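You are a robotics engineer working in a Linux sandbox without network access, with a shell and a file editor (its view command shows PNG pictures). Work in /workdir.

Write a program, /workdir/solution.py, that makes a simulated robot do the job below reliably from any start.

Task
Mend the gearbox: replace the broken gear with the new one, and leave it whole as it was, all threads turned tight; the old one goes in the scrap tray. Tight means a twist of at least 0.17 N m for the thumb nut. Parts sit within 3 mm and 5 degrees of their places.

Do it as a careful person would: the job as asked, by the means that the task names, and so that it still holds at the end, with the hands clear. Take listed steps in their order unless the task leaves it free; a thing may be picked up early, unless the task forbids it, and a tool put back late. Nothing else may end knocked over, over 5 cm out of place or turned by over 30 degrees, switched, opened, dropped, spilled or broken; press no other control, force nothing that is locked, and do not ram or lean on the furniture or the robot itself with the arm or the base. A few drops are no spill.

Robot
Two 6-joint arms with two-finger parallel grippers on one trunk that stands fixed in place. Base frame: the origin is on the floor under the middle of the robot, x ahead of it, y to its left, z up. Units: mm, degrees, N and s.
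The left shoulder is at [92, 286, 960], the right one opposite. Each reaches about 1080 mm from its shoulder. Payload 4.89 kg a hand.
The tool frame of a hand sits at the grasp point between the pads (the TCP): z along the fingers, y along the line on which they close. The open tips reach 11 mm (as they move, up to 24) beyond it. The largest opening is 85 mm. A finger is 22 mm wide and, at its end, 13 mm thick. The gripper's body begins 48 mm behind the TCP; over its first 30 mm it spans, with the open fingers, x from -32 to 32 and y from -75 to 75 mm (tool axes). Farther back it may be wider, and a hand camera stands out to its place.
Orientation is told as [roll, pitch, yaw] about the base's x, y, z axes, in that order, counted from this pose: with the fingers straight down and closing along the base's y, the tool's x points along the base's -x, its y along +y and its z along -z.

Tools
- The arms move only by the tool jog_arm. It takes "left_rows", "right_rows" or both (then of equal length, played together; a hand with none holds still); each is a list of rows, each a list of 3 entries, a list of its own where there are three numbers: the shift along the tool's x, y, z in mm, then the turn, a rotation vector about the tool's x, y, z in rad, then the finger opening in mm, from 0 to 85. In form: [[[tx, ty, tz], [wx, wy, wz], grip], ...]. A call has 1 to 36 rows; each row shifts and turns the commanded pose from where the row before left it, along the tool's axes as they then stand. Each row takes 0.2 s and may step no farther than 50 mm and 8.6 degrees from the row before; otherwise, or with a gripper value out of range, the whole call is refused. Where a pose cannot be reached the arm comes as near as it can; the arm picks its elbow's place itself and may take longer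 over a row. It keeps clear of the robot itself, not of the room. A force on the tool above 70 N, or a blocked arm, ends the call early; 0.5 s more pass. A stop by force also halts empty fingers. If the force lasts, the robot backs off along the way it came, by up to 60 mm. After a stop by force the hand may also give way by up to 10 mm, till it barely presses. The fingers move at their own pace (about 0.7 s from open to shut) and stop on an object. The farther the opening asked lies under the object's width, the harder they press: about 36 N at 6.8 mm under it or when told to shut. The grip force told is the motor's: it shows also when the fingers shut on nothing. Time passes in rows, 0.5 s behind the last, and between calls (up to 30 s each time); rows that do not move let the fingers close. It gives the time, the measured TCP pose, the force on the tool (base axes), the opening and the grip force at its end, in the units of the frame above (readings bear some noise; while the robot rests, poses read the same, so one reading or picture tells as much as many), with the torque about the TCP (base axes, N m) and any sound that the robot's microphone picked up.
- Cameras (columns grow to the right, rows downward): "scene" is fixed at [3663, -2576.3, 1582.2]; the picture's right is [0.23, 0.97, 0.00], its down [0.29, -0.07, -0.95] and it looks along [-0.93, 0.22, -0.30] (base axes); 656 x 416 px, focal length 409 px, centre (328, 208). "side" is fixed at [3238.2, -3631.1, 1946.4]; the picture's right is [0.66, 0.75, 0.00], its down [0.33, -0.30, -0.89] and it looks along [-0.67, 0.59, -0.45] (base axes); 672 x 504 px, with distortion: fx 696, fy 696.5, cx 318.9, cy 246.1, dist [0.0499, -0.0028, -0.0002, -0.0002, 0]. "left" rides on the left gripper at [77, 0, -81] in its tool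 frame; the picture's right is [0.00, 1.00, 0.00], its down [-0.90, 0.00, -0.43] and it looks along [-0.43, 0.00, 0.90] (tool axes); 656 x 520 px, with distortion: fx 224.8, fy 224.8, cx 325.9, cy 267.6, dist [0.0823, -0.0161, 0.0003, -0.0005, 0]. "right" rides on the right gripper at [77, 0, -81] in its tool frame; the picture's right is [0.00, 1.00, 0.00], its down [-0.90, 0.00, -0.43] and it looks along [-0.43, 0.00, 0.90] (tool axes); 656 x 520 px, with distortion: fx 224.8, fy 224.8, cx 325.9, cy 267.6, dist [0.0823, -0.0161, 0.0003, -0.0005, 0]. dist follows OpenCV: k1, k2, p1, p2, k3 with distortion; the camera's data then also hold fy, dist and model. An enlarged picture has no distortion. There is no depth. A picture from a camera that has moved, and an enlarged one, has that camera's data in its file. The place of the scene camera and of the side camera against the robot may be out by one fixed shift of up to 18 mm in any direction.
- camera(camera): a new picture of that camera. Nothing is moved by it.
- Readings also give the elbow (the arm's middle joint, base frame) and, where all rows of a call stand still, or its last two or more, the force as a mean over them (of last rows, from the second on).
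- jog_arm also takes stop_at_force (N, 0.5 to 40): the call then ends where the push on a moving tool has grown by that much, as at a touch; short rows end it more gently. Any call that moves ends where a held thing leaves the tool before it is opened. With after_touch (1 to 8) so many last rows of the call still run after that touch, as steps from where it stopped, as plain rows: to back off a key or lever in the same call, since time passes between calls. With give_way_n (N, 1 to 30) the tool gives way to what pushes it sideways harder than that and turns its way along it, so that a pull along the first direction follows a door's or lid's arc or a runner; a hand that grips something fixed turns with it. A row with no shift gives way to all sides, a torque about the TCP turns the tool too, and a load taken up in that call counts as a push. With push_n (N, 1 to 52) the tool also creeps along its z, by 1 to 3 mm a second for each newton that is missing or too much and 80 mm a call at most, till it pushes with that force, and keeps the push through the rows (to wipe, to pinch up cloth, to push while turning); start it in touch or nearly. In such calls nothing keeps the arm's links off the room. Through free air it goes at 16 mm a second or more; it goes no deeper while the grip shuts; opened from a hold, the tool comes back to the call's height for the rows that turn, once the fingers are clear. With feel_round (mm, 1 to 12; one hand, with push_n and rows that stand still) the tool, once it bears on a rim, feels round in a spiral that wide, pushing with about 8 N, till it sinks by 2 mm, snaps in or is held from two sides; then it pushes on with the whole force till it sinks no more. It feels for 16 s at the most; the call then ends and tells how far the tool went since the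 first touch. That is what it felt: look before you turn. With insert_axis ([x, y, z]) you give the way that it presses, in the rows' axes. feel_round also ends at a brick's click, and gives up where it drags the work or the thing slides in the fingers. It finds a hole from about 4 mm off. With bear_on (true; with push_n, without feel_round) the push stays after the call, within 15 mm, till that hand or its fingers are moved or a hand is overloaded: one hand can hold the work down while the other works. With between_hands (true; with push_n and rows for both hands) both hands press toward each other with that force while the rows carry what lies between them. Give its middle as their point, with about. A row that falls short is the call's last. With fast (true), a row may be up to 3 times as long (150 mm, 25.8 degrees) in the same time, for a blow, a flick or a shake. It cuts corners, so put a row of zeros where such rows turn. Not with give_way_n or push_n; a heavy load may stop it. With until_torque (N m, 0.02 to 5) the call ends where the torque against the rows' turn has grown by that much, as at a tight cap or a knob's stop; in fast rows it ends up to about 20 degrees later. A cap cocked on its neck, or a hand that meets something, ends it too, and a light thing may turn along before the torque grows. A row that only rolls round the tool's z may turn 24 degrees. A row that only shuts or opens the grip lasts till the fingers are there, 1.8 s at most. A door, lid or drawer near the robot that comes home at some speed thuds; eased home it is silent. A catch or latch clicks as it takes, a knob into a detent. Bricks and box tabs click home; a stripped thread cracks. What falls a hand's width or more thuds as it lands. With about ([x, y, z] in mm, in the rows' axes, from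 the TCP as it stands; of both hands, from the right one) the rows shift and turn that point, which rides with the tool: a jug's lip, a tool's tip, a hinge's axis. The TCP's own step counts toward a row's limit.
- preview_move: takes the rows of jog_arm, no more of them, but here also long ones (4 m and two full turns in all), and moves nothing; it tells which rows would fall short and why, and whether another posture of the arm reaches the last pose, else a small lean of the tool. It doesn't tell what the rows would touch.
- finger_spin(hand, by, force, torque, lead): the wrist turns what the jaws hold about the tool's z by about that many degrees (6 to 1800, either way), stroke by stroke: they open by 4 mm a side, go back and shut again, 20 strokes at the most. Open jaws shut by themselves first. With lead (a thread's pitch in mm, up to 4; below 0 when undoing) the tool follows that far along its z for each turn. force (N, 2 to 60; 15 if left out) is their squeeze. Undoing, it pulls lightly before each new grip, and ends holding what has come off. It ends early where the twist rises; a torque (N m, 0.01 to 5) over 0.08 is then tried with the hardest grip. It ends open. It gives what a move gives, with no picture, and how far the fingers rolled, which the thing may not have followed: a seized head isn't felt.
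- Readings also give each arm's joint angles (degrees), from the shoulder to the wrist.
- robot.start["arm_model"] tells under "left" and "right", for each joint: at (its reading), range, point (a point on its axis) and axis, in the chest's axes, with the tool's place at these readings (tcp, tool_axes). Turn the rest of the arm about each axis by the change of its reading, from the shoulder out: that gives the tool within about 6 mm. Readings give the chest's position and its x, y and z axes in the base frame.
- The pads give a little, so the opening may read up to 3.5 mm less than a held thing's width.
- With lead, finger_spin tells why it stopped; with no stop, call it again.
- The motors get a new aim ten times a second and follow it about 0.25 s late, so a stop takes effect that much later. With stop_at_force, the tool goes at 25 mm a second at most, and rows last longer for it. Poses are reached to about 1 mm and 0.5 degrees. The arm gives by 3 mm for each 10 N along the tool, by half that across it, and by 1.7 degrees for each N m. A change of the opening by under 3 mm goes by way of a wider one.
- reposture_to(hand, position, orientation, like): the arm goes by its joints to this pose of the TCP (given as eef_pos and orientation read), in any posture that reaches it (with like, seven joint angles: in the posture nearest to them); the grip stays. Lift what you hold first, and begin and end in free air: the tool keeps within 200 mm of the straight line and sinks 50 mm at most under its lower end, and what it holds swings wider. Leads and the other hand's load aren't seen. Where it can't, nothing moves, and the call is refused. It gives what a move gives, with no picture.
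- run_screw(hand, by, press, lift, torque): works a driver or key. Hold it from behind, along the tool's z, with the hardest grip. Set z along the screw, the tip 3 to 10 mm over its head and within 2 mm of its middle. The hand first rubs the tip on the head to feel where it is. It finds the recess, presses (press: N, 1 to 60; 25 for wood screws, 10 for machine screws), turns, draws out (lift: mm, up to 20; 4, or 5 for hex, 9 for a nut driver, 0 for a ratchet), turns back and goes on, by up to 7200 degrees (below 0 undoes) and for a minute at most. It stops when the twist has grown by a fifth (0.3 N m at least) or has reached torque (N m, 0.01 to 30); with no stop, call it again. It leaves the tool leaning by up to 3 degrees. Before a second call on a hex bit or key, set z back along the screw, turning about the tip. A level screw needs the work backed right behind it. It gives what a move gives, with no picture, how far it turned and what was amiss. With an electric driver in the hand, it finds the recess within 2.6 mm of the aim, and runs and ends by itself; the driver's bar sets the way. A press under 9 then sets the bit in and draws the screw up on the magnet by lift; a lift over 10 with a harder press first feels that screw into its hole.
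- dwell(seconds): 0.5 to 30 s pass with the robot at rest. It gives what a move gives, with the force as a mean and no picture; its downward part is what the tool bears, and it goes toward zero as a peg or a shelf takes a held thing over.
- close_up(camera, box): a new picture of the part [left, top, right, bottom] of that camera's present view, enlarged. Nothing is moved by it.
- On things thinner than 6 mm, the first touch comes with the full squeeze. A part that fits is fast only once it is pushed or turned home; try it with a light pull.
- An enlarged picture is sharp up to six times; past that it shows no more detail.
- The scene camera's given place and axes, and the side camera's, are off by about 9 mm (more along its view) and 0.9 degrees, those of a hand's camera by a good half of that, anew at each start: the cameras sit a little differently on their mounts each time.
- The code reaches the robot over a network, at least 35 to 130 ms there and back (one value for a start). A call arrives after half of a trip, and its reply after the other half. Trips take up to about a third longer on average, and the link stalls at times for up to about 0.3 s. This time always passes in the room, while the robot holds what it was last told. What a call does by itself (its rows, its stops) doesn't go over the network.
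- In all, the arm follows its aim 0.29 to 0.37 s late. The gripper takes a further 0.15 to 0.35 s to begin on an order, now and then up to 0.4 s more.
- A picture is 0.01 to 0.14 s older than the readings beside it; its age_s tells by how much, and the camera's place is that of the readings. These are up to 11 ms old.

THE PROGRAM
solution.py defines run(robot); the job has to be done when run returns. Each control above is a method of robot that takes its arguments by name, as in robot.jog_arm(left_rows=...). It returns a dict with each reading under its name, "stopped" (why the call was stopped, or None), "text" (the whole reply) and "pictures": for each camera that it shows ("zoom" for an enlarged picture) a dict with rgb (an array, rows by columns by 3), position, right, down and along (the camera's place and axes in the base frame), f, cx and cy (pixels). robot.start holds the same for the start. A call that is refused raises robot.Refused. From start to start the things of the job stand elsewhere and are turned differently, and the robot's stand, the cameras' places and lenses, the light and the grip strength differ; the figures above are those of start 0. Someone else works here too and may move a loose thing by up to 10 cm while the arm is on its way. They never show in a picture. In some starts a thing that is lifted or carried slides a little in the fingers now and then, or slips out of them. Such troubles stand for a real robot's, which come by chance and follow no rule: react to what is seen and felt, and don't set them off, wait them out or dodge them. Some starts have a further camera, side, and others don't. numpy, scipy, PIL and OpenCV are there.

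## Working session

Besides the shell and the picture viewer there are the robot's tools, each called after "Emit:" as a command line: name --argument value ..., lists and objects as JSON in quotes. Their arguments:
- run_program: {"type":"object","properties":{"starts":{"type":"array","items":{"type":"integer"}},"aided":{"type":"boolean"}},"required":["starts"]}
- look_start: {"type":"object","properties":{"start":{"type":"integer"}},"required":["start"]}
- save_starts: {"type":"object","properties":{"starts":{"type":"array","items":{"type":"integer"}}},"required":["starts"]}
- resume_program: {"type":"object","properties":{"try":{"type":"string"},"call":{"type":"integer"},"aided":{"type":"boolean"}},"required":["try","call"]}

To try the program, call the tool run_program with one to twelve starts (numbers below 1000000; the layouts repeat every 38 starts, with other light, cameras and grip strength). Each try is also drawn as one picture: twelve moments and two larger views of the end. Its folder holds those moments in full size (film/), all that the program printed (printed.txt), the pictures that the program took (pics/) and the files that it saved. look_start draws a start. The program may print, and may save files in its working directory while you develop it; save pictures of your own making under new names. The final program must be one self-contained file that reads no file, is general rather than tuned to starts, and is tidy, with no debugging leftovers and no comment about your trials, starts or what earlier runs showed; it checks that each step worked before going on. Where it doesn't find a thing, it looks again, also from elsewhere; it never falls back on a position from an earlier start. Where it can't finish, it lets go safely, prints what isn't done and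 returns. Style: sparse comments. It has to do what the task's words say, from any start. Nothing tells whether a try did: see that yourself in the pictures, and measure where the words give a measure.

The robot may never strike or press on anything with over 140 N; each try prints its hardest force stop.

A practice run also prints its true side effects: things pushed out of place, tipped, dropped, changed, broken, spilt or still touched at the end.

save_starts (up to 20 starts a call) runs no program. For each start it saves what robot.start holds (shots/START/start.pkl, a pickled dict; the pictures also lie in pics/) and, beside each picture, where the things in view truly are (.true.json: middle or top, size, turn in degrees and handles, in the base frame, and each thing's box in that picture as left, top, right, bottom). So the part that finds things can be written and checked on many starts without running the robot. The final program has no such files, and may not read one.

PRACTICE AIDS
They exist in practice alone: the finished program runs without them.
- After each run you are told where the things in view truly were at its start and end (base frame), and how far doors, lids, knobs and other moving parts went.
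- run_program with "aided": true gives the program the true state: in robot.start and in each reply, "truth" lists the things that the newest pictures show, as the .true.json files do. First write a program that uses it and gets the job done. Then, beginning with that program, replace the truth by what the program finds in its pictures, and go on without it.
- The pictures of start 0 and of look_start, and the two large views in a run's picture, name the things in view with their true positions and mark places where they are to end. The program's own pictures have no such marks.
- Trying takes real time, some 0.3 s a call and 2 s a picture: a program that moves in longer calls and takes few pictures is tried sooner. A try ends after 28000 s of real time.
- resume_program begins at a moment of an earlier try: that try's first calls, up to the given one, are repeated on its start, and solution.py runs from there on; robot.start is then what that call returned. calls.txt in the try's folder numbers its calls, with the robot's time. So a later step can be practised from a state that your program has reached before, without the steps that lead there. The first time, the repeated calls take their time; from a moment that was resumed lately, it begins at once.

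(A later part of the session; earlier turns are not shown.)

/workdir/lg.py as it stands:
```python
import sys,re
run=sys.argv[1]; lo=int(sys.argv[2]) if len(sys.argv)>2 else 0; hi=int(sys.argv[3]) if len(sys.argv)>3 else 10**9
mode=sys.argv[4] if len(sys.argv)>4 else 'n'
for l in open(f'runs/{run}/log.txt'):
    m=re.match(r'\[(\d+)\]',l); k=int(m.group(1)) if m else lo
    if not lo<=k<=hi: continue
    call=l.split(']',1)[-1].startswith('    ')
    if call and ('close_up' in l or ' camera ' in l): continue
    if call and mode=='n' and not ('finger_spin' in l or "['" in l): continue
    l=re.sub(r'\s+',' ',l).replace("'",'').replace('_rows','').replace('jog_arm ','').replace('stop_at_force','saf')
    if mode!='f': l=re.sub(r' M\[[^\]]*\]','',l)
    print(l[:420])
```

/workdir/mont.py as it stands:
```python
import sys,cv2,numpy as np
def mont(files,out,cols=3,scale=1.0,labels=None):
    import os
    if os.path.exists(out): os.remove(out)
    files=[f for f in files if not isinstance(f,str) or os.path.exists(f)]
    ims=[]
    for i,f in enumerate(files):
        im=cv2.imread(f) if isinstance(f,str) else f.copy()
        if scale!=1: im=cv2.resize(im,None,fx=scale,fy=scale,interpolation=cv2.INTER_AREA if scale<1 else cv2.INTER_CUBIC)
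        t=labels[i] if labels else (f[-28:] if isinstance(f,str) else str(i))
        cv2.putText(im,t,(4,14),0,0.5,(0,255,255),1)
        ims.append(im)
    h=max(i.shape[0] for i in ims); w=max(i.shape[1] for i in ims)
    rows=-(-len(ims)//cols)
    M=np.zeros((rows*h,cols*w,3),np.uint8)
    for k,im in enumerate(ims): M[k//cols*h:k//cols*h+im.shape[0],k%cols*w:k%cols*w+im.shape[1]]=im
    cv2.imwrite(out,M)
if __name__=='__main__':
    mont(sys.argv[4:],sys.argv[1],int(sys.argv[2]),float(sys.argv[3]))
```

```bash
cd /workdir; python lg.py 016_start5 0 999 n | grep -n -E "MISHAP|STEP" | cut -c1-200; python lg.py 016_start5 140 250 n | cut -c1-250 | head -90
```

```text
4:[33] === STEP 0 
11:[50] === STEP 1 
17:[61] MISHAP the thumb nut slipped out of the fingers 
20:[82] === STEP 2 
24:[95] === STEP 3 
27:[108] === STEP 4 
35:[124] === STEP 5 
41:[138] === STEP 6 
45:[145] MISHAP the thumb nut slipped out of the fingers 
58:[171] MISHAP the thumb nut is not tight on the cover 
72:[199] MISHAP the thumb nut is not tight on the cover 
78:[217] MISHAP the thumb nut does not go in as it is held 
90:[242] MISHAP the thumb nut is not tight on the cover 
[140] locate thumb nut [758.67 165.36 739.71] -75.21 blob [-0.09 0.5 0. ] was [-0.12 1.51 0. ] 0.90 
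[145] 651.90 {left: 15} l [787.1, 69.7, 1025.9] [0.2, 0.2, -15.0] F[-0.3, -0.1, -0.3] w0.0 g22.6 [heard: thud, stopped in row 13 (left hand): the held thing left the tool; the commanded pose is now the measured one] 
[145] MISHAP the thumb nut slipped out of the fingers 
[148] locate thumb nut [806.83 280.98 739.71] -44.52 blob [-0.1 0.07 0. ] was [ -18.65 -211.47 258.7 ] 0.98 
[148] grasp thumb nut left [806.83 280.98 766.21 -0.08 0. 0. ] -29.98 167.46 
[150] locate thumb nut [804.68 282.19 739.71] -46.45 blob [0.32 0.59 0. ] was [ 2.15 -1.21 0. ] 0.64 
[156] inspect thumb nut [ 1.13 -0.69 -28.81] [-0.17 -1.19 1.25] was [ -0.31 0. -26.09] 0.92 
[161] inserted thumb nut -3.53 [-1.2 0.44 -3.54] [ 0.3 -0.5 -0.7] 
[164] 767.30 finger_spin {hand: left, by: 1800, lead: 1.0, force: 15, torque: 0.34} l [789.8, 68.3, 886.6] [0.4, -0.2, -164.4] F[0.2, 0.1, -0.5] w36.4 g0.1 [fingers rolled: 1050.0, strokes: 7] 
[165] 837.70 finger_spin {hand: left, by: 1800, lead: 1.0, force: 15, torque: 0.34} l [788.8, 66.8, 886.6] [0.3, -0.7, -165.0] F[0.4, 0.4, 0.4] w37.1 g0.0 [fingers rolled: 900.0, strokes: 6] 
[166] 867.70 finger_spin {hand: left, by: 1800, lead: 1.0, force: 15, torque: 0.34} l [788.6, 69.8, 892.1] [0.0, 0.7, 15.3] F[0.4, 0.8, 0.7] w0.1 g27.6 [fingers rolled: 180.0, strokes: 2, stopped: the grip shut on nothing] 
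[167] 869.90 finger_spin {hand: left, by: 1800, lead: 1.0, force: 15, torque: 0.34} l [788.6, 69.8, 892.1] [0.0, 0.7, 15.3] F[-0.1, 0.2, 0.1] w0.1 g27.6 [fingers rolled: 0.0, strokes: 0, stopped: the jaws are shut, and hold nothing] 
[168] 872.10 finger_spin {hand: left, by: 1800, lead: 1.0, force: 15, torque: 0.272} l [788.6, 69.8, 892.1] [0.0, 0.7, 15.3] F[0.0, 0.0, -0.5] w0.1 g27.6 [fingers rolled: 0.0, strokes: 0, stopped: the jaws are shut, and hold nothing] 
[169] 874.30 finger_spin {hand: left, by: 1800, lead: 1.0, force: 15, torque: 0.272} l [788.6, 69.8, 892.1] [0.0, 0.7, 15.3] F[-0.7, -0.1, 0.5] w0.1 g27.7 [fingers rolled: 0.0, strokes: 0, stopped: the jaws are shut, and hold nothing] 
[171] seat thumb nut [-1. 0.51 -1.95] 0.32 -4.77 0.96 
[171] MISHAP the thumb nut is not tight on the cover 
[171] grasp thumb nut left [788.26 67.49 883.98 -15.08 0. 0. ] -29.94 99.62 
[175] 891.00 finger_spin {hand: left, by: -1800, lead: -1.0, force: 20} l [790.8, 66.6, 889.7] [-0.2, -0.1, 134.7] F[0.6, -0.2, 0.2] w24.2 g33.7 [fingers rolled: -150.0, strokes: 2, stopped: it has come off its thread and is still held] 
[180] inspect thumb nut [ -0.53 -0.72 -32.06] [-0.48 -0.92 9.61] was [ -0.12 0. -26.5 ] 0.96 
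[185] inserted thumb nut -3.47 [-0.69 0.97 -3.47] [-0.8 1.7 0.2] 
[188] 966.50 finger_spin {hand: left, by: 1800, lead: 1.0, force: 15, torque: 0.34} l [788.7, 67.9, 891.1] [-0.1, 0.0, 10.3] F[2.1, -0.8, 0.1] w14.3 g33.8 [fingers rolled: 310.0, strokes: 3, stopped: the grip shut on nothing] 
[189] 1026.30 finger_spin {hand: left, by: 1800, lead: 1.0, force: 15, torque: 0.34} l [789.7, 66.9, 889.7] [-0.4, -0.5, -170.1] F[0.6, 0.4, 0.3] w21.2 g0.1 [fingers rolled: 900.0, strokes: 6] 
[190] 1095.80 finger_spin {hand: left, by: 1800, lead: 1.0, force: 15, torque: 0.34} l [790.2, 65.9, 893.2] [-0.1, 1.0, 9.5] F[0.2, -0.5, 0.6] w0.1 g27.9 [fingers rolled: 720.0, strokes: 5, stopped: the grip shut on nothing] 
[191] 1098.00 finger_spin {hand: left, by: 1800, lead: 1.0, force: 15, torque: 0.34} l [790.2, 65.9, 893.2] [-0.1, 1.0, 9.5] F[0.4, 0.3, 0.5] w0.1 g27.2 [fingers rolled: 0.0, strokes: 0, stopped: the jaws are shut, and hold nothing] 
[192] 1100.20 finger_spin {hand: left, by: 1800, lead: 1.0, force: 15, torque: 0.272} l [790.2, 65.9, 893.2] [-0.1, 1.0, 9.5] F[0.9, 0.9, 0.5] w0.1 g27.1 [fingers rolled: 0.0, strokes: 0, stopped: the jaws are shut, and hold nothing] 
[193] 1102.50 finger_spin {hand: left, by: 1800, lead: 1.0, force: 15, torque: 0.272} l [790.2, 65.9, 893.2] [-0.1, 1.0, 9.5] F[0.5, 0.3, 1.1] w0.1 g27.4 [fingers rolled: 0.0, strokes: 0, stopped: the jaws are shut, and hold nothing] 
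[195] seat thumb nut [-0.08 -0.72 -1.38] 7.95 11.19 0.94 
[197] seat thumb nut [ 0.08 -1.05 -1.33] 7.76 11.20 0.94 
[199] seat thumb nut [-0.46 0.39 3.83] 2.33 10.72 0.55 
[199] MISHAP the thumb nut is not tight on the cover 
[201] grasp thumb nut left [788.82 67.73 884.05 -15.08 0. 0. ] -29.94 99.21 
[205] 1130.10 finger_spin {hand: left, by: -1800, lead: -1.0, force: 20} l [790.2, 66.4, 890.3] [-0.1, 0.3, 134.7] F[0.5, 0.0, 0.9] w24.3 g33.5 [fingers rolled: -150.0, strokes: 2, stopped: it has come off its thread and is still held] 
[210] inspect thumb nut [ 0.56 -1.2 -31.39] [-1.9 -7.08 -3.31] was [ 0.14 0. -26.5 ] 0.92 
[210] parking thumb nut [760.28 161.56 770.94 -86.78 -1.61 -7.42] 329.33 
[212] inspect thumb nut [ 0.3 -1.36 -31.02] [-1.22 0.44 -0.77] was [ 0.56 -1.2 -31.39] 0.91 
[217] MISHAP the thumb nut does not go in as it is held 
[219] grasp thumb nut left [758.9 165.22 766.21 -60.08 0. 0. ] -27.48 183.44 
[221] locate thumb nut [758.16 164.19 739.71] -92.47 blob [-0.07 0.41 0. ] was [0.74 1.03 0. ] 0.65 
[227] inspect thumb nut [ 0.21 -0.7 -30.19] [-0.35 -1.14 2.13] was [ -0.05 0. -27.59] 0.89 
[232] inserted thumb nut 1.29 [-0.97 0.48 1.28] [-1.5 1.5 -0.1] 
[235] 1265.00 finger_spin {hand: left, by: 1800, lead: 1.0, force: 15, torque: 0.34} l [789.7, 67.3, 886.7] [-0.3, 0.1, -169.9] F[-0.2, 0.8, 0.2] w36.3 g0.0 [fingers rolled: 1040.0, strokes: 7] 
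[236] 1334.80 finger_spin {hand: left, by: 1800, lead: 1.0, force: 15, torque: 0.34} l [789.7, 67.1, 887.0] [0.0, 0.3, -170.0] F[-0.1, -0.1, -0.2] w36.3 g0.1 [fingers rolled: 900.0, strokes: 6] 
[237] 1409.00 finger_spin {hand: left, by: 1800, lead: 1.0, force: 15, torque: 0.34} l [790.1, 68.4, 889.7] [0.7, 0.5, -170.1] F[-0.2, -0.6, 0.2] w35.8 g0.0 [fingers rolled: 900.0, strokes: 6] 
[238] 1446.70 finger_spin {hand: left, by: 1800, lead: 1.0, force: 15, torque: 0.34} l [789.6, 69.6, 892.5] [-0.3, -1.1, -18.7] F[1.1, -0.3, 0.0] w0.1 g27.5 [fingers rolled: 201.0, strokes: 3, stopped: the grip shut on nothing] 
[239] 1448.90 finger_spin {hand: left, by: 1800, lead: 1.0, force: 15, torque: 0.272} l [789.6, 69.6, 892.5] [-0.3, -1.1, -18.7] F[-0.1, 0.4, 0.2] w0.1 g27.8 [fingers rolled: 0.0, strokes: 0, stopped: the jaws are shut, and hold nothing] 
[240] 1451.10 finger_spin {hand: left, by: 1800, lead: 1.0, force: 15, torque: 0.272} l [789.6, 69.6, 892.5] [-0.3, -1.1, -18.7] F[0.5, 0.7, 0.8] w0.1 g27.3 [fingers rolled: 0.0, strokes: 0, stopped: the jaws are shut, and hold nothing] 
[242] seat thumb nut [-0.49 0.59 -1.88] 0.32 7.79 0.98 
[242] MISHAP the thumb nut is not tight on the cover 
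```

View /workdir/runs/016_start5/film.png

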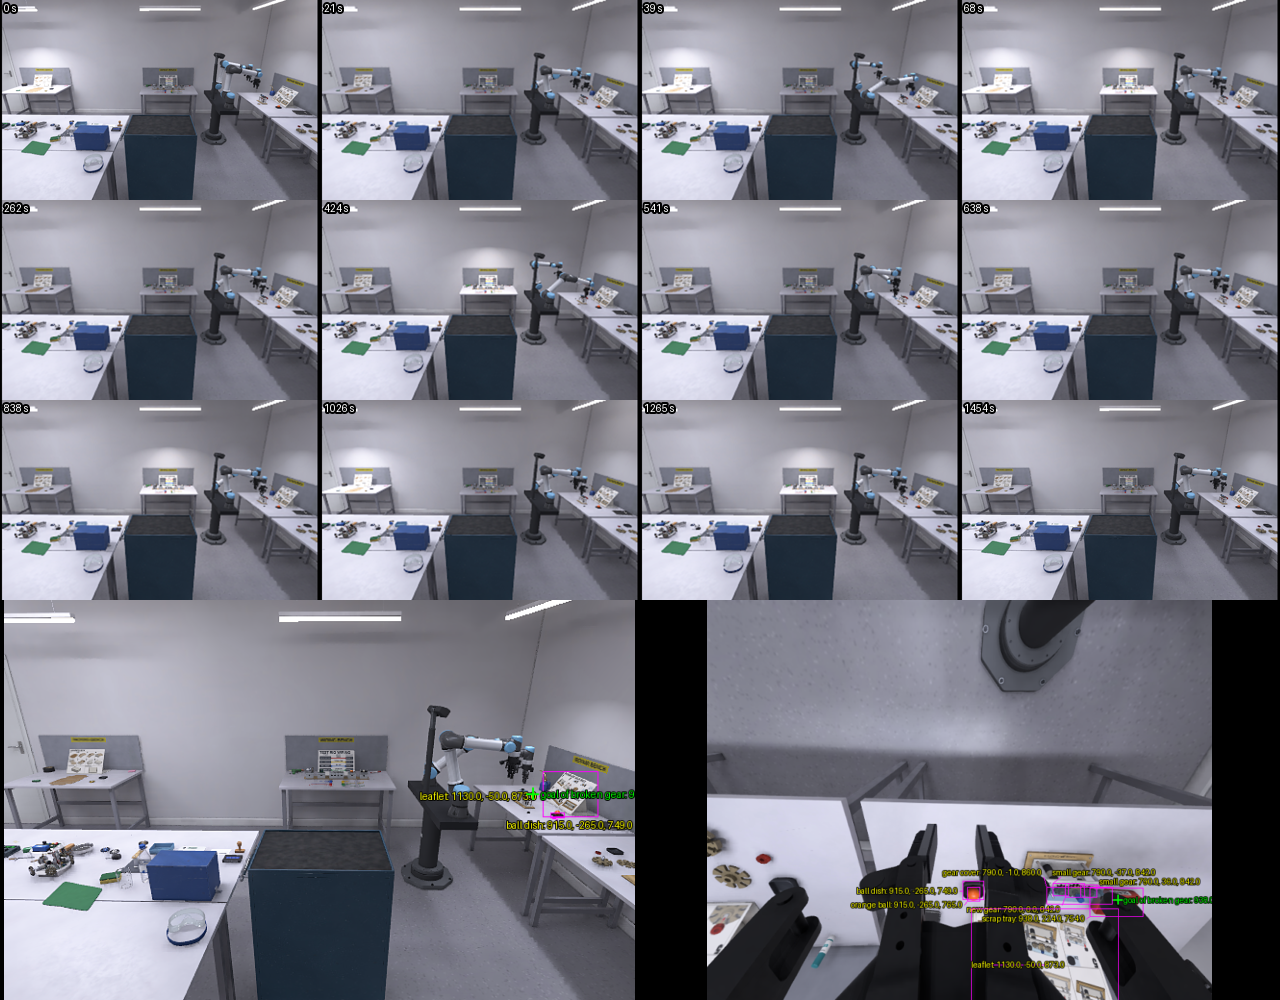

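```bash
cd /workdir; python lg.py 016_start5 56 66 a | cut -c1-220;  python lg.py 016_start5 138 148 a | cut -c1-220; grep -E "^\[(6[0-9]|14[0-9]|150)\]" runs/016_start5/truth.txt | cut -c1-400; ls runs/016_start5 | grep -E "fit_(14|15)"; for s in 1 2; do k=$(python lg.py 016_start$s | grep MISHAP | sed 's/\].*//;s/\[//' | head -1); echo start $s; python lg.py 016_start$s $((k-6)) $((k+6)) a | cut -c1-220; done
```

```text
[56] 424.20 finger_spin {hand: right, by: -1800, lead: -1.0, force: 20} r [789.9, -68.2, 884.6] [-0.1, -0.2, 165.0] F[-0.1, 0.4, 0.7] w37.2 g0.0 [fingers rolled: -720.0, strokes: 5] 
[57] 485.90 finger_spin {hand: right, by: -1800, lead: -1.0, force: 20} r [789.8, -67.9, 892.5] [0.8, -0.6, 164.6] F[0.1, 0.6, -0.4] w24.0 g34.1 [fingers rolled: -720.0, strokes: 5, stopped: it has come off its thread an
[58] 487.10 {right: 2} r [789.8, -67.9, 892.4] [0.8, -0.6, 164.6] F[-0.3, -0.2, 0.7] w24.0 g34.0 
[59] 488.20 {right: 2, saf: 20} r [789.8, -67.7, 901.2] [0.8, -0.6, 164.6] F[-0.4, -0.3, -0.4] w24.0 g34.1 
[60] 489.30 {right: 2} r [789.6, -67.9, 913.0] [0.8, -0.6, 164.6] F[0.2, -0.9, -0.4] w24.0 g33.8 
[60] parking thumb nut [ 760.32 -165.18 766.11 59.92 0.39 -0.92] 329.37 
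[61] 495.10 {right: 20} r [760.1, -166.3, 841.1] [0.6, -0.6, 60.2] F[0.7, 0.0, -0.2] w0.0 g26.1 
[61] MISHAP the thumb nut slipped out of the fingers 
[62] 496.80 {right: 2} r [760.1, -166.3, 841.1] [0.6, -0.6, 60.2] F[0.4, 0.5, -0.7] w29.9 g0.1 
[63] 498.30 {right: 4} r [760.7, -165.3, 876.2] [0.6, -0.6, 60.2] F[0.4, 0.4, -0.3] w29.9 g0.1 
[64] 500.80 {right: 9} r [700.9, -187.0, 1068.6] [0.1, -0.1, 20.2] F[0.2, -0.2, 0.2] w85.1 g0.1 
[66] 504.30 {right: 13} r [759.2, -226.3, 1067.8] [-0.2, -0.1, 90.0] F[0.2, 0.1, -0.4] w85.1 g0.1 
[138] seat cover [-0.39 -0.69 -0.03] 0.20 0.06 1.00 
[138] === STEP 6 
[138] grasp thumb nut left [758.55 166.87 766.21 -60.08 0. 0. ] -27.47 184.34 
[139] 642.40 {left: 15} l [762.1, 167.0, 814.9] [0.0, 0.1, -59.7] F[0.5, 0.7, -0.6] w40.7 g0.0 
[140] locate thumb nut [758.67 165.36 739.71] -75.21 blob [-0.09 0.5 0. ] was [-0.12 1.51 0. ] 0.90 
[141] 643.90 {left: 2} l [759.9, 166.8, 781.0] [0.0, 0.1, -59.7] F[-0.9, -0.2, 0.3] w40.7 g0.1 
[142] 645.60 {left: 5, saf: 8} l [758.7, 166.7, 767.2] [0.0, 0.1, -59.7] F[0.0, 0.6, 0.3] w40.7 g0.1 
[143] 647.30 {left: 2} l [758.7, 166.7, 767.2] [0.0, 0.1, -59.7] F[-0.7, -0.4, -0.6] w24.5 g33.1 
[144] 648.70 {left: 3} l [758.7, 166.7, 791.8] [0.0, 0.1, -59.7] F[0.2, -0.6, -0.1] w24.5 g33.9 
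[145] 651.90 {left: 15} l [787.1, 69.7, 1025.9] [0.2, 0.2, -15.0] F[-0.3, -0.1, -0.3] w0.0 g22.6 [heard: thud, stopped in row 13 (left hand): the held thing left the tool; the commanded pose is now the measured one] 
[145] MISHAP the thumb nut slipped out of the fingers 
[146] 653.80 {left: 6} l [736.1, 96.6, 1065.6] [-0.1, 0.2, -25.8] F[-0.7, -0.6, -0.2] w85.1 g0.0 
[148] locate thumb nut [806.83 280.98 739.71] -44.52 blob [-0.1 0.07 0. ] was [ -18.65 -211.47 258.7 ] 0.98 
[148] grasp thumb nut left [806.83 280.98 766.21 -0.08 0. 0. ] -29.98 167.46 
[65] new gear [686.0, -95.0, 747.0] 174.0 0; gear cover [790.0, 0.0, 860.0] -90.0 0; thumb nut [760.0, 165.0, 746.0] -135.0 0; thumb nut [720.0, -204.0, 746.0] -57.0 180; broken gear [790.0, 0.0, 842.0] -90.0 0
[67] new gear [686.0, -95.0, 747.0] 174.0 0; gear cover [790.0, 0.0, 860.0] -90.0 0; thumb nut [760.0, 165.0, 746.0] -135.0 0; thumb nut [720.0, -204.0, 746.0] -57.0 180; broken gear [790.0, 0.0, 842.0] -90.0 0
[69] new gear [686.0, -95.0, 747.0] 174.0 0; gear cover [790.0, 0.0, 860.0] -90.0 0; thumb nut [760.0, 165.0, 746.0] -135.0 0; thumb nut [720.0, -204.0, 746.0] -57.0 180; broken gear [790.0, 0.0, 842.0] -90.0 0
[140] new gear [790.0, 0.0, 842.0] -116.0 0; gear cover [790.0, -1.0, 860.0] -90.0 0; thumb nut [760.0, 165.0, 746.0] -135.0 0; thumb nut [720.0, -204.0, 746.0] -57.0 180; broken gear [938.0, 224.0, 751.0] -119.0 0; scrap tray [938.0, 224.0, 754.0] -91.0 0
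[147] new gear [790.0, 0.0, 842.0] -116.0 0; gear cover [790.0, -1.0, 860.0] -90.0 0; thumb nut [808.0, 283.0, 746.0] 106.0 180; thumb nut [720.0, -204.0, 746.0] -57.0 180; broken gear [938.0, 224.0, 751.0] -119.0 0; scrap tray [938.0, 224.0, 754.0] -91.0 0
[148] new gear [790.0, 0.0, 842.0] -116.0 0; gear cover [790.0, -1.0, 860.0] -90.0 0; thumb nut [808.0, 283.0, 746.0] 106.0 180; thumb nut [720.0, -204.0, 746.0] -57.0 180; broken gear [938.0, 224.0, 751.0] -119.0 0; scrap tray [938.0, 224.0, 754.0] -91.0 0
[150] new gear [790.0, 0.0, 842.0] -116.0 0; gear cover [790.0, -1.0, 860.0] -90.0 0; thumb nut [808.0, 283.0, 746.0] 106.0 180; thumb nut [720.0, -204.0, 746.0] -57.0 180; broken gear [938.0, 224.0, 751.0] -119.0 0; scrap tray [938.0, 224.0, 754.0] -91.0 0
fit_140_034.jpg
fit_148_035.jpg
fit_150_036.jpg
fit_156_037.jpg
start 1
[68] 508.70 {right: 12} r [837.8, -50.7, 914.4] [0.1, 0.3, 0.0] F[0.3, -0.3, -1.1] w30.0 g0.0 
[69] 509.80 {right: 2} r [838.5, -51.8, 893.8] [0.2, 0.2, 0.0] F[0.1, -0.3, -0.9] w30.0 g0.1 
[70] 511.60 {right: 5, saf: 8} r [839.7, -50.8, 879.5] [0.2, 0.3, 0.0] F[0.4, -0.6, 1.0] w30.0 g0.1 
[71] 513.40 {right: 2} r [839.7, -50.8, 879.6] [0.2, 0.2, 0.0] F[0.3, -0.5, -0.1] w16.3 g39.6 
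[72] 515.20 {right: 5, saf: 20} r [839.7, -49.8, 897.4] [0.2, 0.3, 0.0] F[0.1, -1.2, -0.6] w16.3 g39.5 
[73] 516.40 {right: 2} r [839.9, -50.8, 909.4] [0.2, 0.2, 0.0] F[0.5, 0.3, 0.6] w16.3 g39.4 
[73] parking cover [715.54 -0.1 768.6 -0. 0.2 -0.2 ] 436.11 
[74] 521.20 {right: 19} r [714.7, 0.6, 844.5] [0.2, 0.2, 0.0] F[-0.6, -0.1, -0.5] w0.2 g32.6 [heard: thud, stopped in row 19 (right hand): the held thing left the tool; the commanded pose is now the measured one] 
[74] MISHAP the cover slipped out of the fingers 
[75] 523.00 {right: 2} r [714.7, 0.6, 844.5] [0.2, 0.2, 0.0] F[0.0, -1.0, 0.2] w30.1 g0.1 
[76] 524.60 {right: 4} r [714.7, 1.4, 878.7] [0.2, 0.2, 0.0] F[0.4, -0.2, -0.7] w30.1 g0.0 
[77] 527.80 {right: 11} r [448.4, -329.3, 1099.1] [0.1, 0.0, 0.0] F[-0.3, -0.6, 0.2] w30.1 g0.1 
[78] 531.20 {left: 13} l [663.1, 30.8, 1065.4] [0.1, -0.2, -32.7] F[-0.2, -0.1, 0.4] w85.2 g0.0 
[80] locate cover [716.12 3.22 739.3 ] -100.31 blob [ 1.41 -0.95 0. ] was [-1.96 -2.52 75.9 ] 0.98 
[80] === STEP 3 
[80] grasp broken gear right [839.16 -50.03 865.1 14.95 0. 0. ] -28.84 50.68 
start 2
[38] 139.60 finger_spin {hand: left, by: -1800, lead: -1.0, force: 20} l [839.8, 68.0, 884.5] [0.2, -0.4, 134.9] F[0.3, 0.5, -0.3] w35.9 g0.0 [fingers rolled: -870.0, strokes: 6] 
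[39] 203.80 finger_spin {hand: left, by: -1800, lead: -1.0, force: 20} l [840.1, 67.8, 887.6] [0.3, 0.3, 135.0] F[-0.7, -0.6, 0.0] w35.9 g0.1 [fingers rolled: -720.0, strokes: 5] 
[40] 265.30 finger_spin {hand: left, by: -1800, lead: -1.0, force: 20} l [838.7, 68.0, 893.6] [-0.6, 0.6, 134.8] F[0.0, 0.5, -0.4] w24.1 g40.9 [fingers rolled: -720.0, strokes: 5, stopped: it has come off its thread and 
[41] 266.40 {left: 2} l [838.7, 67.9, 893.7] [-0.6, 0.6, 134.8] F[0.4, -0.2, 0.4] w24.1 g40.5 
[42] 267.60 {left: 2, saf: 20} l [839.4, 68.0, 901.7] [-0.6, 0.6, 134.8] F[-0.1, 0.7, 0.1] w24.1 g40.7 
[43] 268.80 {left: 2} l [839.3, 67.7, 914.2] [-0.6, 0.6, 134.8] F[-0.6, -0.4, -0.2] w24.1 g41.1 
[43] parking thumb nut [744.93 180.28 766.37 -0.01 0.6 0.6 ] 375.85 
[44] 272.60 {left: 24} l [774.8, 146.3, 906.4] [-0.2, 0.3, 40.7] F[-0.2, -0.5, 0.2] w0.1 g32.2 [heard: thud, stopped in row 14 (left hand): the held thing left the tool; the commanded pose is now the measured one] 
[44] MISHAP the thumb nut slipped out of the fingers 
[45] 274.40 {left: 2} l [774.7, 146.2, 906.9] [-0.4, 0.2, 40.9] F[0.6, 0.5, 0.0] w30.1 g0.2 
[46] 275.90 {left: 4} l [773.4, 146.6, 941.8] [-0.4, 0.2, 40.9] F[-0.6, -0.3, -0.3] w30.1 g0.1 
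[47] 279.10 {left: 12} l [717.7, 168.5, 1065.5] [-0.1, -0.2, -20.6] F[0.6, -0.3, 0.4] w85.3 g0.0 
[49] 282.50 {left: 13} l [734.2, 100.9, 1065.2] [0.0, 0.1, 48.9] F[-1.0, -0.4, 0.1] w85.3 g0.0 
```

```bash
cd /workdir; python mont.py v/m.png 3 0.7 runs/016_start5/fit_140* runs/016_start5/fit_148* runs/016_start5/fit_150* runs/016_start5/fit_156* runs/016_start5/fit_171* runs/016_start5/map.png
```

```text
(no output)
```

View /workdir/v/m.png

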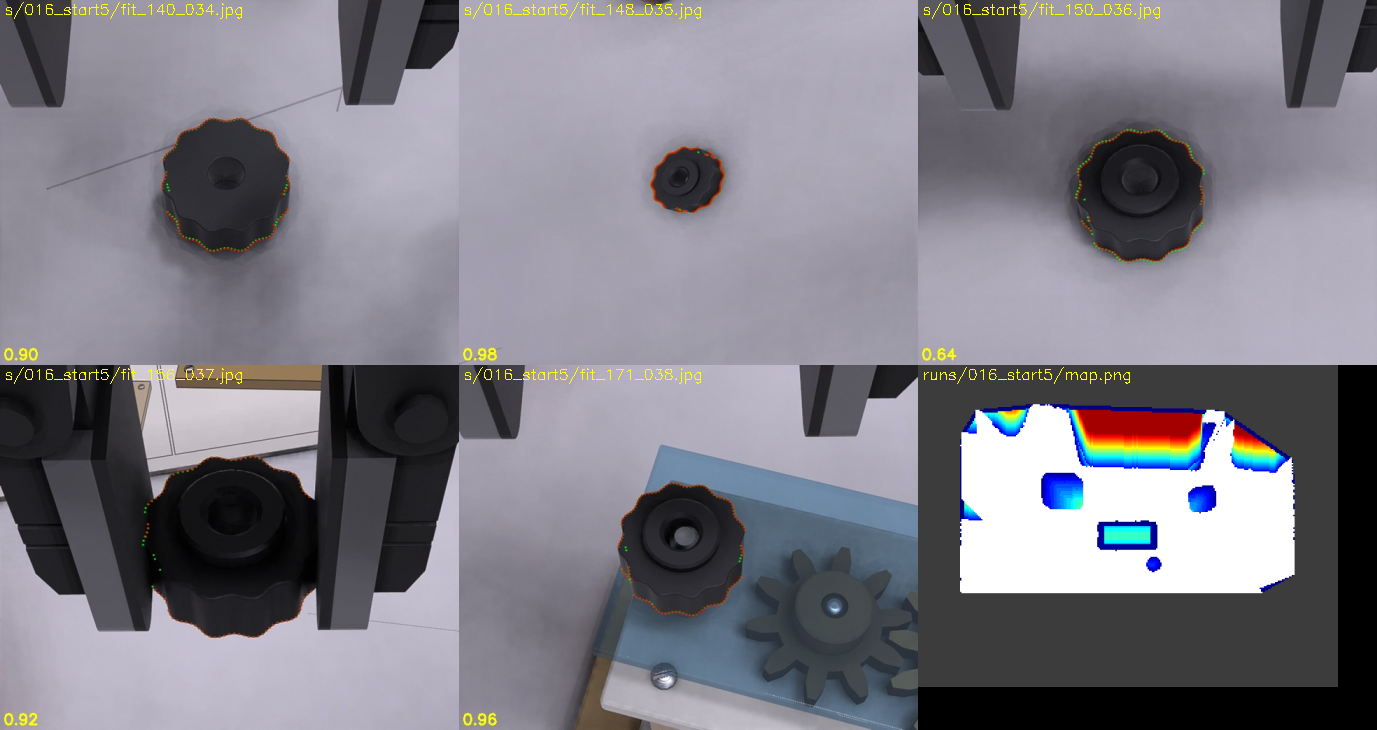

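```bash
cd /workdir; k=$(python lg.py 016_start0 | grep MISHAP | sed 's/\].*//;s/\[//' | head -1); python lg.py 016_start0 $((k-7)) $((k+8)) a | cut -c1-200; grep -E "^\[(9[0-9]|10[0-9]|11[0-9])\]" runs/016_start0/truth.txt | grep -o -E "^\[[0-9]+\]|new gear [^;]*" | paste -sd' '; echo; for s in 0 1 2 3 4 8 9 10 11 12 15; do echo -n "$s: "; python lg.py 016_start$s | grep -E "inserted" | awk '{printf "%s ", ($3=="cover")?"c"$4:substr($4,1,1)$5}'; echo -n " | "; python lg.py 016_start$s | grep -E "\] seat" | sed 's/.*\[ *[-0-9.]* *[-0-9.]* *\([-0-9.]*\) *\] \([0-9.]*\) [-0-9.]* \([0-9.]*\)/\1,\2,\3/' | paste -sd' '; done; grep -h "finger_spin" runs/016_start*/log.txt | grep -o "stopped: [^']*" | sort | uniq -c
```

```text
[93] 551.10 {left: 20} l [866.4, 135.4, 948.2] [-0.2, 0.2, -19.7] F[0.9, -0.1, 0.1] w29.8 g0.1 
[94] pinion [ 0.1 -0.37 -1.56] -0.08 0.89 
[94] pinion [ 0.02 -0.21 0.03] -0.12 0.68 
[94] grasp new gear left [911.83 218.82 771.21 -74.94 0. 0. ] 223.21 50.21 
[95] 555.50 {left: 14} l [913.2, 220.6, 821.2] [-0.2, -0.1, -74.9] F[0.1, -0.5, 0.2] w31.6 g0.0 
[96] locate new gear [914.3 217.77 740.01] 7.24 blob [-0.55 1.75 0. ] was [-2.47 1.05 0. ] 0.73 
[97] 557.10 {left: 2} l [915.0, 218.0, 786.7] [-0.2, -0.1, -74.9] F[-0.2, 0.6, 0.5] w31.6 g0.0 
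[98] 558.80 {left: 5, saf: 8} l [915.1, 218.4, 771.4] [-0.2, -0.1, -74.9] F[-0.1, -0.1, -0.9] w31.6 g0.1 
[99] 560.50 {left: 2} l [915.0, 218.4, 771.3] [-0.2, -0.1, -74.9] F[-0.2, -0.2, 0.5] w0.0 g29.0 
[100] 562.20 {left: 2} l [915.0, 218.4, 771.3] [-0.2, -0.1, -74.9] F[0.1, 0.2, -0.8] w30.2 g0.0 
[100] MISHAP the fingers missed the new gear 
[101] 563.30 {left: 2} l [915.0, 218.4, 771.3] [-0.2, -0.1, -74.9] F[0.8, -0.7, -0.6] w30.2 g0.0 
[102] 564.90 {left: 4} l [914.0, 218.3, 805.3] [-0.2, -0.1, -74.9] F[0.9, -0.6, -0.5] w30.2 g0.2 
[103] 568.40 {left: 14} l [866.5, 134.7, 950.0] [0.1, 0.0, -19.5] F[-0.3, -0.1, 0.1] w30.2 g0.1 
[104] pinion [ 0.12 -0.27 -1.69] -0.08 0.88 
[104] pinion [-0.1 -0.13 0.04] -0.16 0.68 
[105] 571.50 {left: 8} l [855.8, 233.8, 1065.5] [0.0, 0.0, -13.1] F[-0.4, 0.1, 1.0] w85.2 g0.1 
[107] locate new gear [1013.94 214.01 740.01] 7.64 blob [-1.34 0.2 0. ] was [-99.64 3.76 0. ] 0.66 
[107] grasp new gear left [1011.97 214.43 773.4 167.81 -16.62 3.59] 867.85 19.40 
[108] 579.50 {left: 32} l [1011.9, 216.6, 820.8] [0.0, 16.7, 168.1] F[-0.7, 0.1, 0.2] w32.5 g0.1 
[94] new gear [914.0, 219.0, 747.0] -147.0 0 [96] new gear [914.0, 219.0, 747.0] -147.0 0 [104] new gear [1014.0, 214.0, 747.0] -147.0 0 [106] new gear [1014.0, 214.0, 747.0] -147.0 0 [107] new gear [1014.0, 214.0, 747.0] -147.0 0 [109] new gear [1014.0, 214.0, 747.0] -147.0 0 [116] new gear [790.0, 239.0, 822.0] -34.0 1 [117] new gear [790.0, 239.0, 822.0] -34.0 1

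0: g0.73 c15.23 c15.14 c-0.06 n5.50 n5.31 n0.40 n5.38 n5.27 n0.26  | 2.42,0.48,0.85  -0.01,0.66,1.00  0.96,0.38,0.92  0.62,0.44,0.95 
1: g1.03 c15.04 c14.94 c7.71 c0.19 n5.40 n5.20 n0.39 n5.67 n5.55 n0.34  | 1.53,0.54,0.98  -0.06,0.21,1.00  1.11,0.58,0.87  1.08,0.33,0.94 
2: g0.92 c0.06 n5.23 n5.14 n0.33 n5.44 n5.35 n0.36  | 2.07,0.47,0.91  0.02,0.25,1.00  1.09,0.87,0.96  1.08,0.39,0.97 
3: g16.11 g16.02 g10.71 g0.90 c0.41 n5.51 n5.40 n0.39 n0.11  | 2.14,0.54,0.82  -0.18,0.47,0.93  1.22,0.54,0.97  1.1,0.42,0.91 
4: g0.12 c-0.26 n5.73 n5.62 n0.53 n5.01 n4.82 n-0.08  | 0.9,0.45,0.99  -0.38,0.08,1.00  1.07,0.35,0.97  1.11,0.69,0.90 
8: g0.29 c-0.18 n4.70 n4.60 n-0.10 n-0.25  | 1.58,0.57,0.96  -0.11,0.32,0.99  0.59,0.25,0.94  0.72,0.68,0.93 
9: g0.60 c0.04 n3.98 n0.28 n0.67  | 0.97,0.12,0.99  0.11,0.11,0.99  0.88,0.57,0.94  1.38,0.65,0.93 
10: g0.46 c-0.17 n4.82 n4.72 n-0.08 n3.44 n-0.46  | 1.74,0.87,0.83  -0.26,0.37,0.98  0.4,0.87,0.96  0.45,0.69,0.97 
11: g0.62 c0.15 n5.12 n5.02 n-0.28 n0.24  | 1.43,0.57,0.83  -0.22,0.36,0.97  0.48,0.79,0.95  1.15,1.67,1.00 
12: g1.12 c0.23 n3.98 n0.08 n0.93  | 1.77,0.42,0.96  -0.06,0.46,0.92  0.58,0.62,0.92  1.32,0.63,0.94 
15: g13.10 g0.70 c0.16 n0.52 n0.56  | 1.64,0.47,0.91  -0.12,0.22,0.99  1.11,0.45,0.99  1.28,0.34,0.91 
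     26 stopped: it has come off its thread and is still held
      4 stopped: the grip shut on nothing
      8 stopped: the jaws are shut, and hold nothing
     22 stopped: the twist at the wrist rose to the torque asked for
```

```bash
cd /workdir; ls runs/016_start8/ | grep fit; ls runs/016_start8/pics | grep -v json | paste -sd' '
```

```text
fit_044_021.jpg
fit_060_022.jpg
fit_073_023.jpg
fit_087_024.jpg
fit_094_025.jpg
fit_094_026.jpg
fit_096_027.jpg
fit_102_028.jpg
fit_107_029.jpg
fit_109_030.jpg
fit_115_031.jpg
fit_120_032.jpg
fit_123_033.jpg
fit_129_034.jpg
fit_143_035.jpg
fit_146_036.jpg
fit_152_037.jpg
fit_164_038.jpg
000_left.png 000_right.png 000_scene.png 000_side.png 002_left.png 003_right.png 007_zoom.png 009_zoom.png 010_left.png 013_zoom.png 014_left.png 016_zoom.png 019_zoom.png 020_left.png 025_zoom.png 028_zoom.png 029_right.png 031_zoom.png 032_right.png 035_zoom.png 037_zoom.png 038_right.png 055_zoom.png 056_right.png 075_zoom.png 076_right.png 089_zoom.png 090_right.png 104_zoom.png 111_zoom.png 113_zoom.png 120_zoom.png 125_zoom.png 127_zoom.png 133_zoom.png 139_zoom.png 142_zoom.png 148_zoom.png 167_zoom.png 170_zoom.png 176_zoom.png 191_zoom.png
```

```bash
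cd /workdir; cat > an1.py <<'EOF'
import re,glob,sys,numpy as np
np.set_printoptions(suppress=True,precision=1)
for d in sorted(glob.glob(sys.argv[1])):
    yaw=None; seq=[]
    for l in open(d+'/log.txt'):
        m=re.search(r" ([lr]) \[[^\]]*\] \[([^\]]*)\]",l)
        if m: yaw=float(m.group(2).split(',')[2]); side=m.group(1)
        m=re.search(r"\] box \[([^\]]*)\]",l)
        if m: print(d, 'box', m.group(1))
        m=re.search(r"inspect (.*?) \[([^\]]*)\] \[([^\]]*)\]",l)
        if m: held=np.array(m.group(2).split(),float)
        m=re.search(r"inserted (.*?) (-?[\d.]+) \[([^\]]*)\] \[([^\]]*)\]",l)
        if m:
            o=np.array(m.group(3).split(),float); c,s=np.cos(np.radians(yaw)),np.sin(np.radians(yaw))
            seq.append(f"{o[0]:.1f},{o[1]:.1f}@{float(m.group(2)):.0f}")
            if float(m.group(2))<1.5:
                print('   ',m.group(1)[:9].ljust(9),side,round(yaw),'held',held,' '.join(seq),' local',np.array([c*o[0]+s*o[1],-s*o[0]+c*o[1]])); seq=[]
EOF
python an1.py 'runs/016_start*' | grep -v "nut" ; python an1.py 'runs/016_start[0-4]' | grep nut;  python mont.py v/m.png 3 0.7 runs/016_start8/fit_087* runs/016_start8/fit_094_025* runs/016_start8/fit_096* runs/016_start8/fit_107* runs/016_start8/fit_120* runs/016_start8/pics/010_left.png
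```

```text
runs/016_start0 box 850.47 138.92 740.01
    new gear  l -1 held [ -0.5  -1.1 -31.3] -0.5,-0.1@1  local [-0.5 -0.2]
    cover     l 90 held [  1.4  -1.1 -30.1] -0.2,-0.6@15 -0.1,-0.7@15 0.3,1.1@-0  local [ 1.1 -0.4]
runs/016_start1 box 839.16 -50.03 739.3 
    new gear  r 78 held [ -0.   -0.2 -30.6] 0.8,-1.2@1  local [-1.  -1.1]
    cover     r 0 held [ -1.8  -0.2 -30.3] 2.3,-0.9@15 2.3,-0.8@15 0.9,-3.1@8 0.2,-0.1@0  local [ 0.2 -0.1]
runs/016_start10 box 789.88 -99.64 739.25
    new gear  r 90 held [  0.1   0.6 -31.3] -0.4,-0.7@0  local [-0.7  0.4]
    cover     r 0 held [  1.9   0.7 -29.6] -0.3,-0.6@-0  local [-0.3 -0.6]
runs/016_start11 box 789.71 -99.89 739.25
    new gear  r 95 held [ -0.2  -0.3 -33.7] 0.2,-0.6@1  local [-0.6 -0.1]
    cover     r 0 held [  0.6  -0.1 -29.7] 0.4,0.3@0  local [0.4 0.3]
runs/016_start12 box 789.97  49.63 739.44
    new gear  r 85 held [  0.8  -0.3 -30.2] 0.5,0.6@1  local [ 0.6 -0.4]
    cover     l 0 held [  1.2  -1.1 -29.4] -0.1,-0.1@0  local [-0.1 -0.1]
runs/016_start15 box 840.94  -0.38 739.54
    new gear  l -97 held [ -0.5  -0.7 -30.5] -1.1,0.2@13 -1.6,-0.3@1  local [ 0.4 -1.5]
    cover     r 0 held [ -1.1   0.2 -30.4] -0.1,-0.3@0  local [-0.1 -0.3]
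runs/016_start2 box 840.53  -0.42 739.77
    new gear  l -79 held [  0.4  -0.7 -32.8] -1.1,0.3@1  local [-0.5 -1. ]
    cover     r 0 held [  0.5   0.  -30.1] 0.9,-0.4@0  local [ 0.9 -0.4]
runs/016_start3 box 838.98 -50.89 739.5 
    new gear  r 98 held [  0.7  -0.5 -30.3] -0.9,1.0@16 -0.8,0.8@16 0.5,-0.6@11 2.3,-0.2@1  local [-0.5 -2.3]
    cover     r 0 held [ -1.3  -0.7 -29.4] 0.5,-0.7@0  local [ 0.5 -0.7]
runs/016_start4 box 839.7  -50.66 739.55
    new gear  r 82 held [  0.7   0.1 -31.5] 0.3,0.2@0  local [ 0.2 -0.3]
    cover     r 0 held [ -0.3   0.2 -29.6] -0.2,0.0@-0  local [-0.2  0. ]
runs/016_start5 box 789.25  -0.8  739.71
    new gear  r 85 held [  1.6  -0.7 -32.3] 1.3,-0.0@1  local [ 0.1 -1.3]
    cover     l 0 held [  0.8  -0.7 -29.7] 0.0,0.1@0  local [0.  0.1]
runs/016_start8 box 789.34 -99.58 739.42
    new gear  r 83 held [ -0.2   0.3 -32. ] 0.4,-1.4@0  local [-1.3 -0.6]
    cover     r 0 held [ -0.1   0.3 -29.6] -0.6,-0.3@-0  local [-0.6 -0.3]
runs/016_start9 box 840.36 100.71 739.57
    new gear  l -98 held [  3.1   0.3 -30.5] -0.2,-0.6@1  local [ 0.6 -0.2]
    cover     l 0 held [ -0.    0.3 -30.1] 0.8,0.0@0  local [0.8 0. ]
    thumb nut l 1 held [  1.5  -1.  -25.6] -2.6,-3.2@6 -2.7,-3.0@5 -0.6,-0.2@0  local [-0.6 -0.2]
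    thumb nut l -14 held [  1.7  -1.1 -26.4] 1.1,-1.5@5 0.8,-1.5@5 -1.2,-0.2@0  local [-1.2 -0.5]
    thumb nut l -15 held [  0.4   0.3 -28.8] -1.8,3.3@5 -1.3,3.3@5 -0.5,0.8@0  local [-0.7  0.6]
    thumb nut r 13 held [ -3.1  -0.3 -24.4] -3.6,-0.1@6 -3.5,-0.1@6 -0.2,-0.9@0  local [-0.4 -0.9]
    thumb nut l -9 held [  1.8  -0.5 -27.5] -3.6,-0.3@5 -4.0,-0.2@5 -1.2,-0.8@0  local [-1.1 -1. ]
    thumb nut r 30 held [  1.9   0.2 -24.9] -1.6,-4.3@5 -1.8,-4.6@5 -0.8,-0.2@0  local [-0.8  0.2]
    thumb nut l -30 held [ -0.9  -0.5 -25.8] 0.2,4.1@6 -0.0,4.2@5 -0.8,1.0@0  local [-1.2  0.5]
    thumb nut r 13 held [ -1.4  -0.5 -25.7] 0.1,-0.2@0  local [ 0.  -0.3]
    thumb nut l -29 held [ -0.3  -0.2 -25.2] -3.7,-0.1@6 -3.7,-0.2@6 -0.9,0.6@1  local [-1.1  0.1]
    thumb nut r 13 held [  1.6   0.2 -26. ] -2.8,-1.1@5 -2.7,-1.1@5 -0.3,0.1@-0  local [-0.3  0.1]
```

View /workdir/v/m.png

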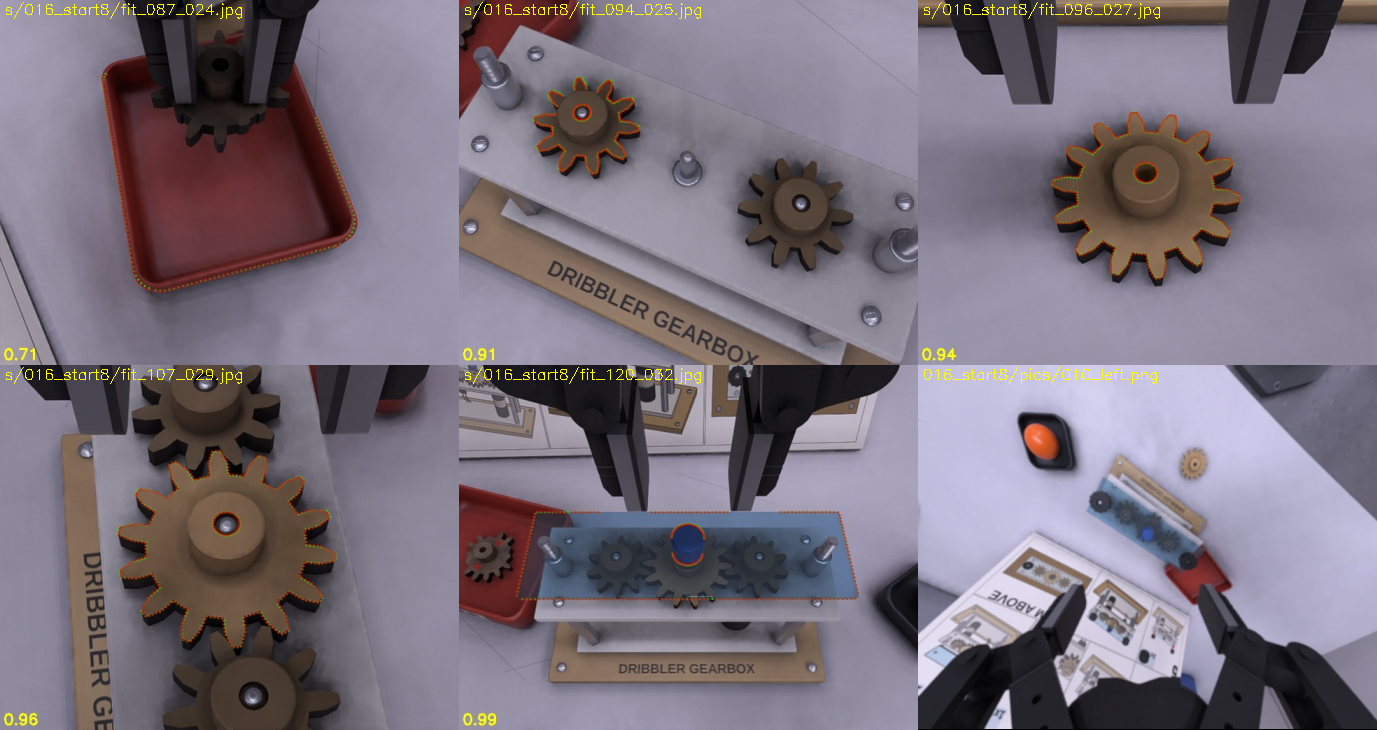

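```bash
cd /workdir; python lg.py 016_start1 106 122 a | cut -c1-250 | sed 's/the force on the tool changed.*//'; echo; python lg.py 016_start1 150 166 a | cut -c1-200| sed 's/the force on the tool changed.*//' | tail -14
```

```text
[106] 589.60 {right: 6} r [839.2, -49.9, 884.6] [0.1, -0.2, 78.2] F[-0.2, 0.6, 0.0] w15.9 g39.9 
[107] 595.10 {right: 23, saf: 8} r [839.6, -51.2, 865.5] [-0.1, -0.1, 78.2] F[1.1, -0.9, 1.2] w15.9 g39.3 ["stopped in row 23 (right hand): 
[107] inserted new gear 1.03 [ 0.83 -1.23 1.03] [ 1.1 -0.9 1.2] 
[108] 596.90 {right: 2} r [838.6, -49.9, 865.2] [-0.1, -0.1, 78.2] F[-0.8, -0.3, -0.4] w30.1 g0.0 
[109] 599.50 {right: 9} r [839.4, -49.9, 915.5] [-0.1, -0.1, 78.2] F[-0.2, 0.4, -0.4] w30.1 g0.1 
[110] seat new gear [-0.44 -1.08 1.53] 0.54 0.81 0.98 
[110] === STEP 5 
[110] grasp cover right [716.12 3.22 768.3 -10.31 0. 0. ] -27.74 145.92 
[111] 604.70 {right: 18} r [715.4, 5.1, 815.1] [-0.1, -0.1, -10.4] F[-1.0, -0.5, -0.3] w32.1 g0.0 
[112] locate cover [715.86 2.91 739.3 ] -100.46 blob [ 2.22 -0.61 0. ] was [0.26 0.31 0. ] 0.93 
[113] 606.40 {right: 2} r [712.8, 5.4, 780.3] [-0.1, -0.1, -10.4] F[0.5, 0.7, 0.3] w32.1 g0.1 
[114] 608.20 {right: 5, saf: 8} r [717.6, 1.1, 769.5] [-0.1, -0.1, -10.5] F[0.5, 0.5, 0.3] w32.1 g0.1 
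[115] 609.80 {right: 2} r [717.5, 1.0, 769.7] [0.4, 0.0, -10.5] F[0.0, -0.6, 0.5] w15.9 g39.9 
[116] 611.10 {right: 3} r [718.3, 1.8, 794.8] [0.4, 0.0, -10.5] F[-0.9, 0.7, -0.3] w15.9 g40.0 
[117] 616.20 {right: 21} r [843.2, -52.2, 912.4] [0.5, 0.3, -0.4] F[0.7, -0.1, 0.5] w15.9 g39.9 
[118] inspect cover [ -1.78 -0.43 -30.66] [ 0.19 -0.03 0.04] was [ -1.96 0. -30.41] 0.99 
[119] 618.70 {right: 6} r [844.3, -52.2, 901.7] [0.5, 0.3, -0.4] F[-0.8, 0.3, -0.5] w15.9 g39.5 
[120] 621.80 {right: 24, saf: 8} r [843.3, -50.6, 896.0] [0.3, 0.1, -0.4] F[-0.1, 0.3, 2.0] w15.9 g40.0 ["stopped in row 12 (right hand): 
[120] inserted cover 15.04 [ 2.34 -0.88 15.03] [-0.1 0.3 2. ] 
[121] 624.60 {right: 10, push_n: 8, give_way_n: 1} r [843.3, -50.5, 895.9] [0.1, -0.1, -0.4] F[-1.5, -0.4, 7.8] w15.9 g40.2 
[121] inserted cover 14.94 [ 2.34 -0.78 14.93] [-1.5 -0.4 7.8] 
[122] 628.10 {right: 6, push_n: 8, feel_round: 3} r [841.9, -52.8, 888.6] [5.1, -0.4, -0.4] F[-0.4, -0.1, 0.3] w15.9 g39.8 [the right tool went since the first touch: [-1.2, -2.4, -7.5], stopped in row 6 (right hand): it sank and bears again, or is h
[122] inserted cover 7.71 [ 0.94 -3.08 7.63] [-0.4 -0.1 0.3] 

[154] 896.30 {right: 15} r [805.0, -209.7, 812.0] [0.3, -0.2, 60.1] F[-0.3, 0.1, 0.1] w40.3 g0.0 
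[155] locate thumb nut [ 804.84 -210.47 739.3 ] 46.92 blob [-0.02 -0.08 0. ] was [-0.28 -0.79 0. ] 0.92 
[156] 898.80 {right: 2} r [804.8, -208.4, 778.0] [0.3, -0.2, 60.1] F[-0.8, 0.6, -0.2] w40.3 g0.0 
[157] 900.60 {right: 5, saf: 8} r [805.6, -208.5, 764.2] [0.3, -0.2, 60.1] F[0.3, -0.9, -0.6] w40.3 g0.1 
[158] 902.20 {right: 2} r [805.6, -208.5, 764.2] [0.3, -0.2, 60.1] F[0.6, 0.3, 0.1] w23.9 g39.9 
[159] 903.50 {right: 3} r [804.5, -209.2, 789.1] [0.3, -0.2, 60.1] F[-0.4, -0.5, 0.6] w23.9 g40.0 
[160] 907.40 {right: 15} r [839.5, -115.0, 1023.5] [0.3, -0.1, 13.3] F[0.2, 0.8, 0.7] w23.9 g39.8 
[161] inspect thumb nut [ -3.07 -0.32 -24.44] [ 0.39 -0.7 0.15] was [ -2.17 0. -24.89] 0.95 
[162] 909.60 {right: 6} r [842.8, -115.0, 1014.2] [-0.1, 1.7, 13.3] F[0.0, 0.3, 0.1] w23.9 g39.5 
[163] 917.60 {right: 36, saf: 8} r [842.4, -116.4, 978.2] [-0.1, 1.7, 13.3] F[0.8, 0.2, -0.3] w23.9 g39.9 
[164] 925.60 {right: 36, saf: 8} r [841.0, -116.7, 942.6] [-0.1, 1.7, 13.3] F[0.3, -0.4, 0.1] w23.9 g39.2 
[165] 933.60 {right: 36, saf: 8} r [839.6, -116.5, 906.8] [-0.1, 1.7, 13.3] F[-0.1, -0.3, -0.5] w23.9 g39.9 
[166] 938.70 {right: 24, saf: 8} r [838.6, -117.0, 890.6] [-0.1, 1.7, 13.3] F[0.3, -0.1, 1.2] w23.9 g39.7 ["stopped in row 22 (right hand): 
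[166] inserted thumb nut 5.67 [-3.63 -0.05 5.6 ] [ 0.3 -0.1 1.2] 
```

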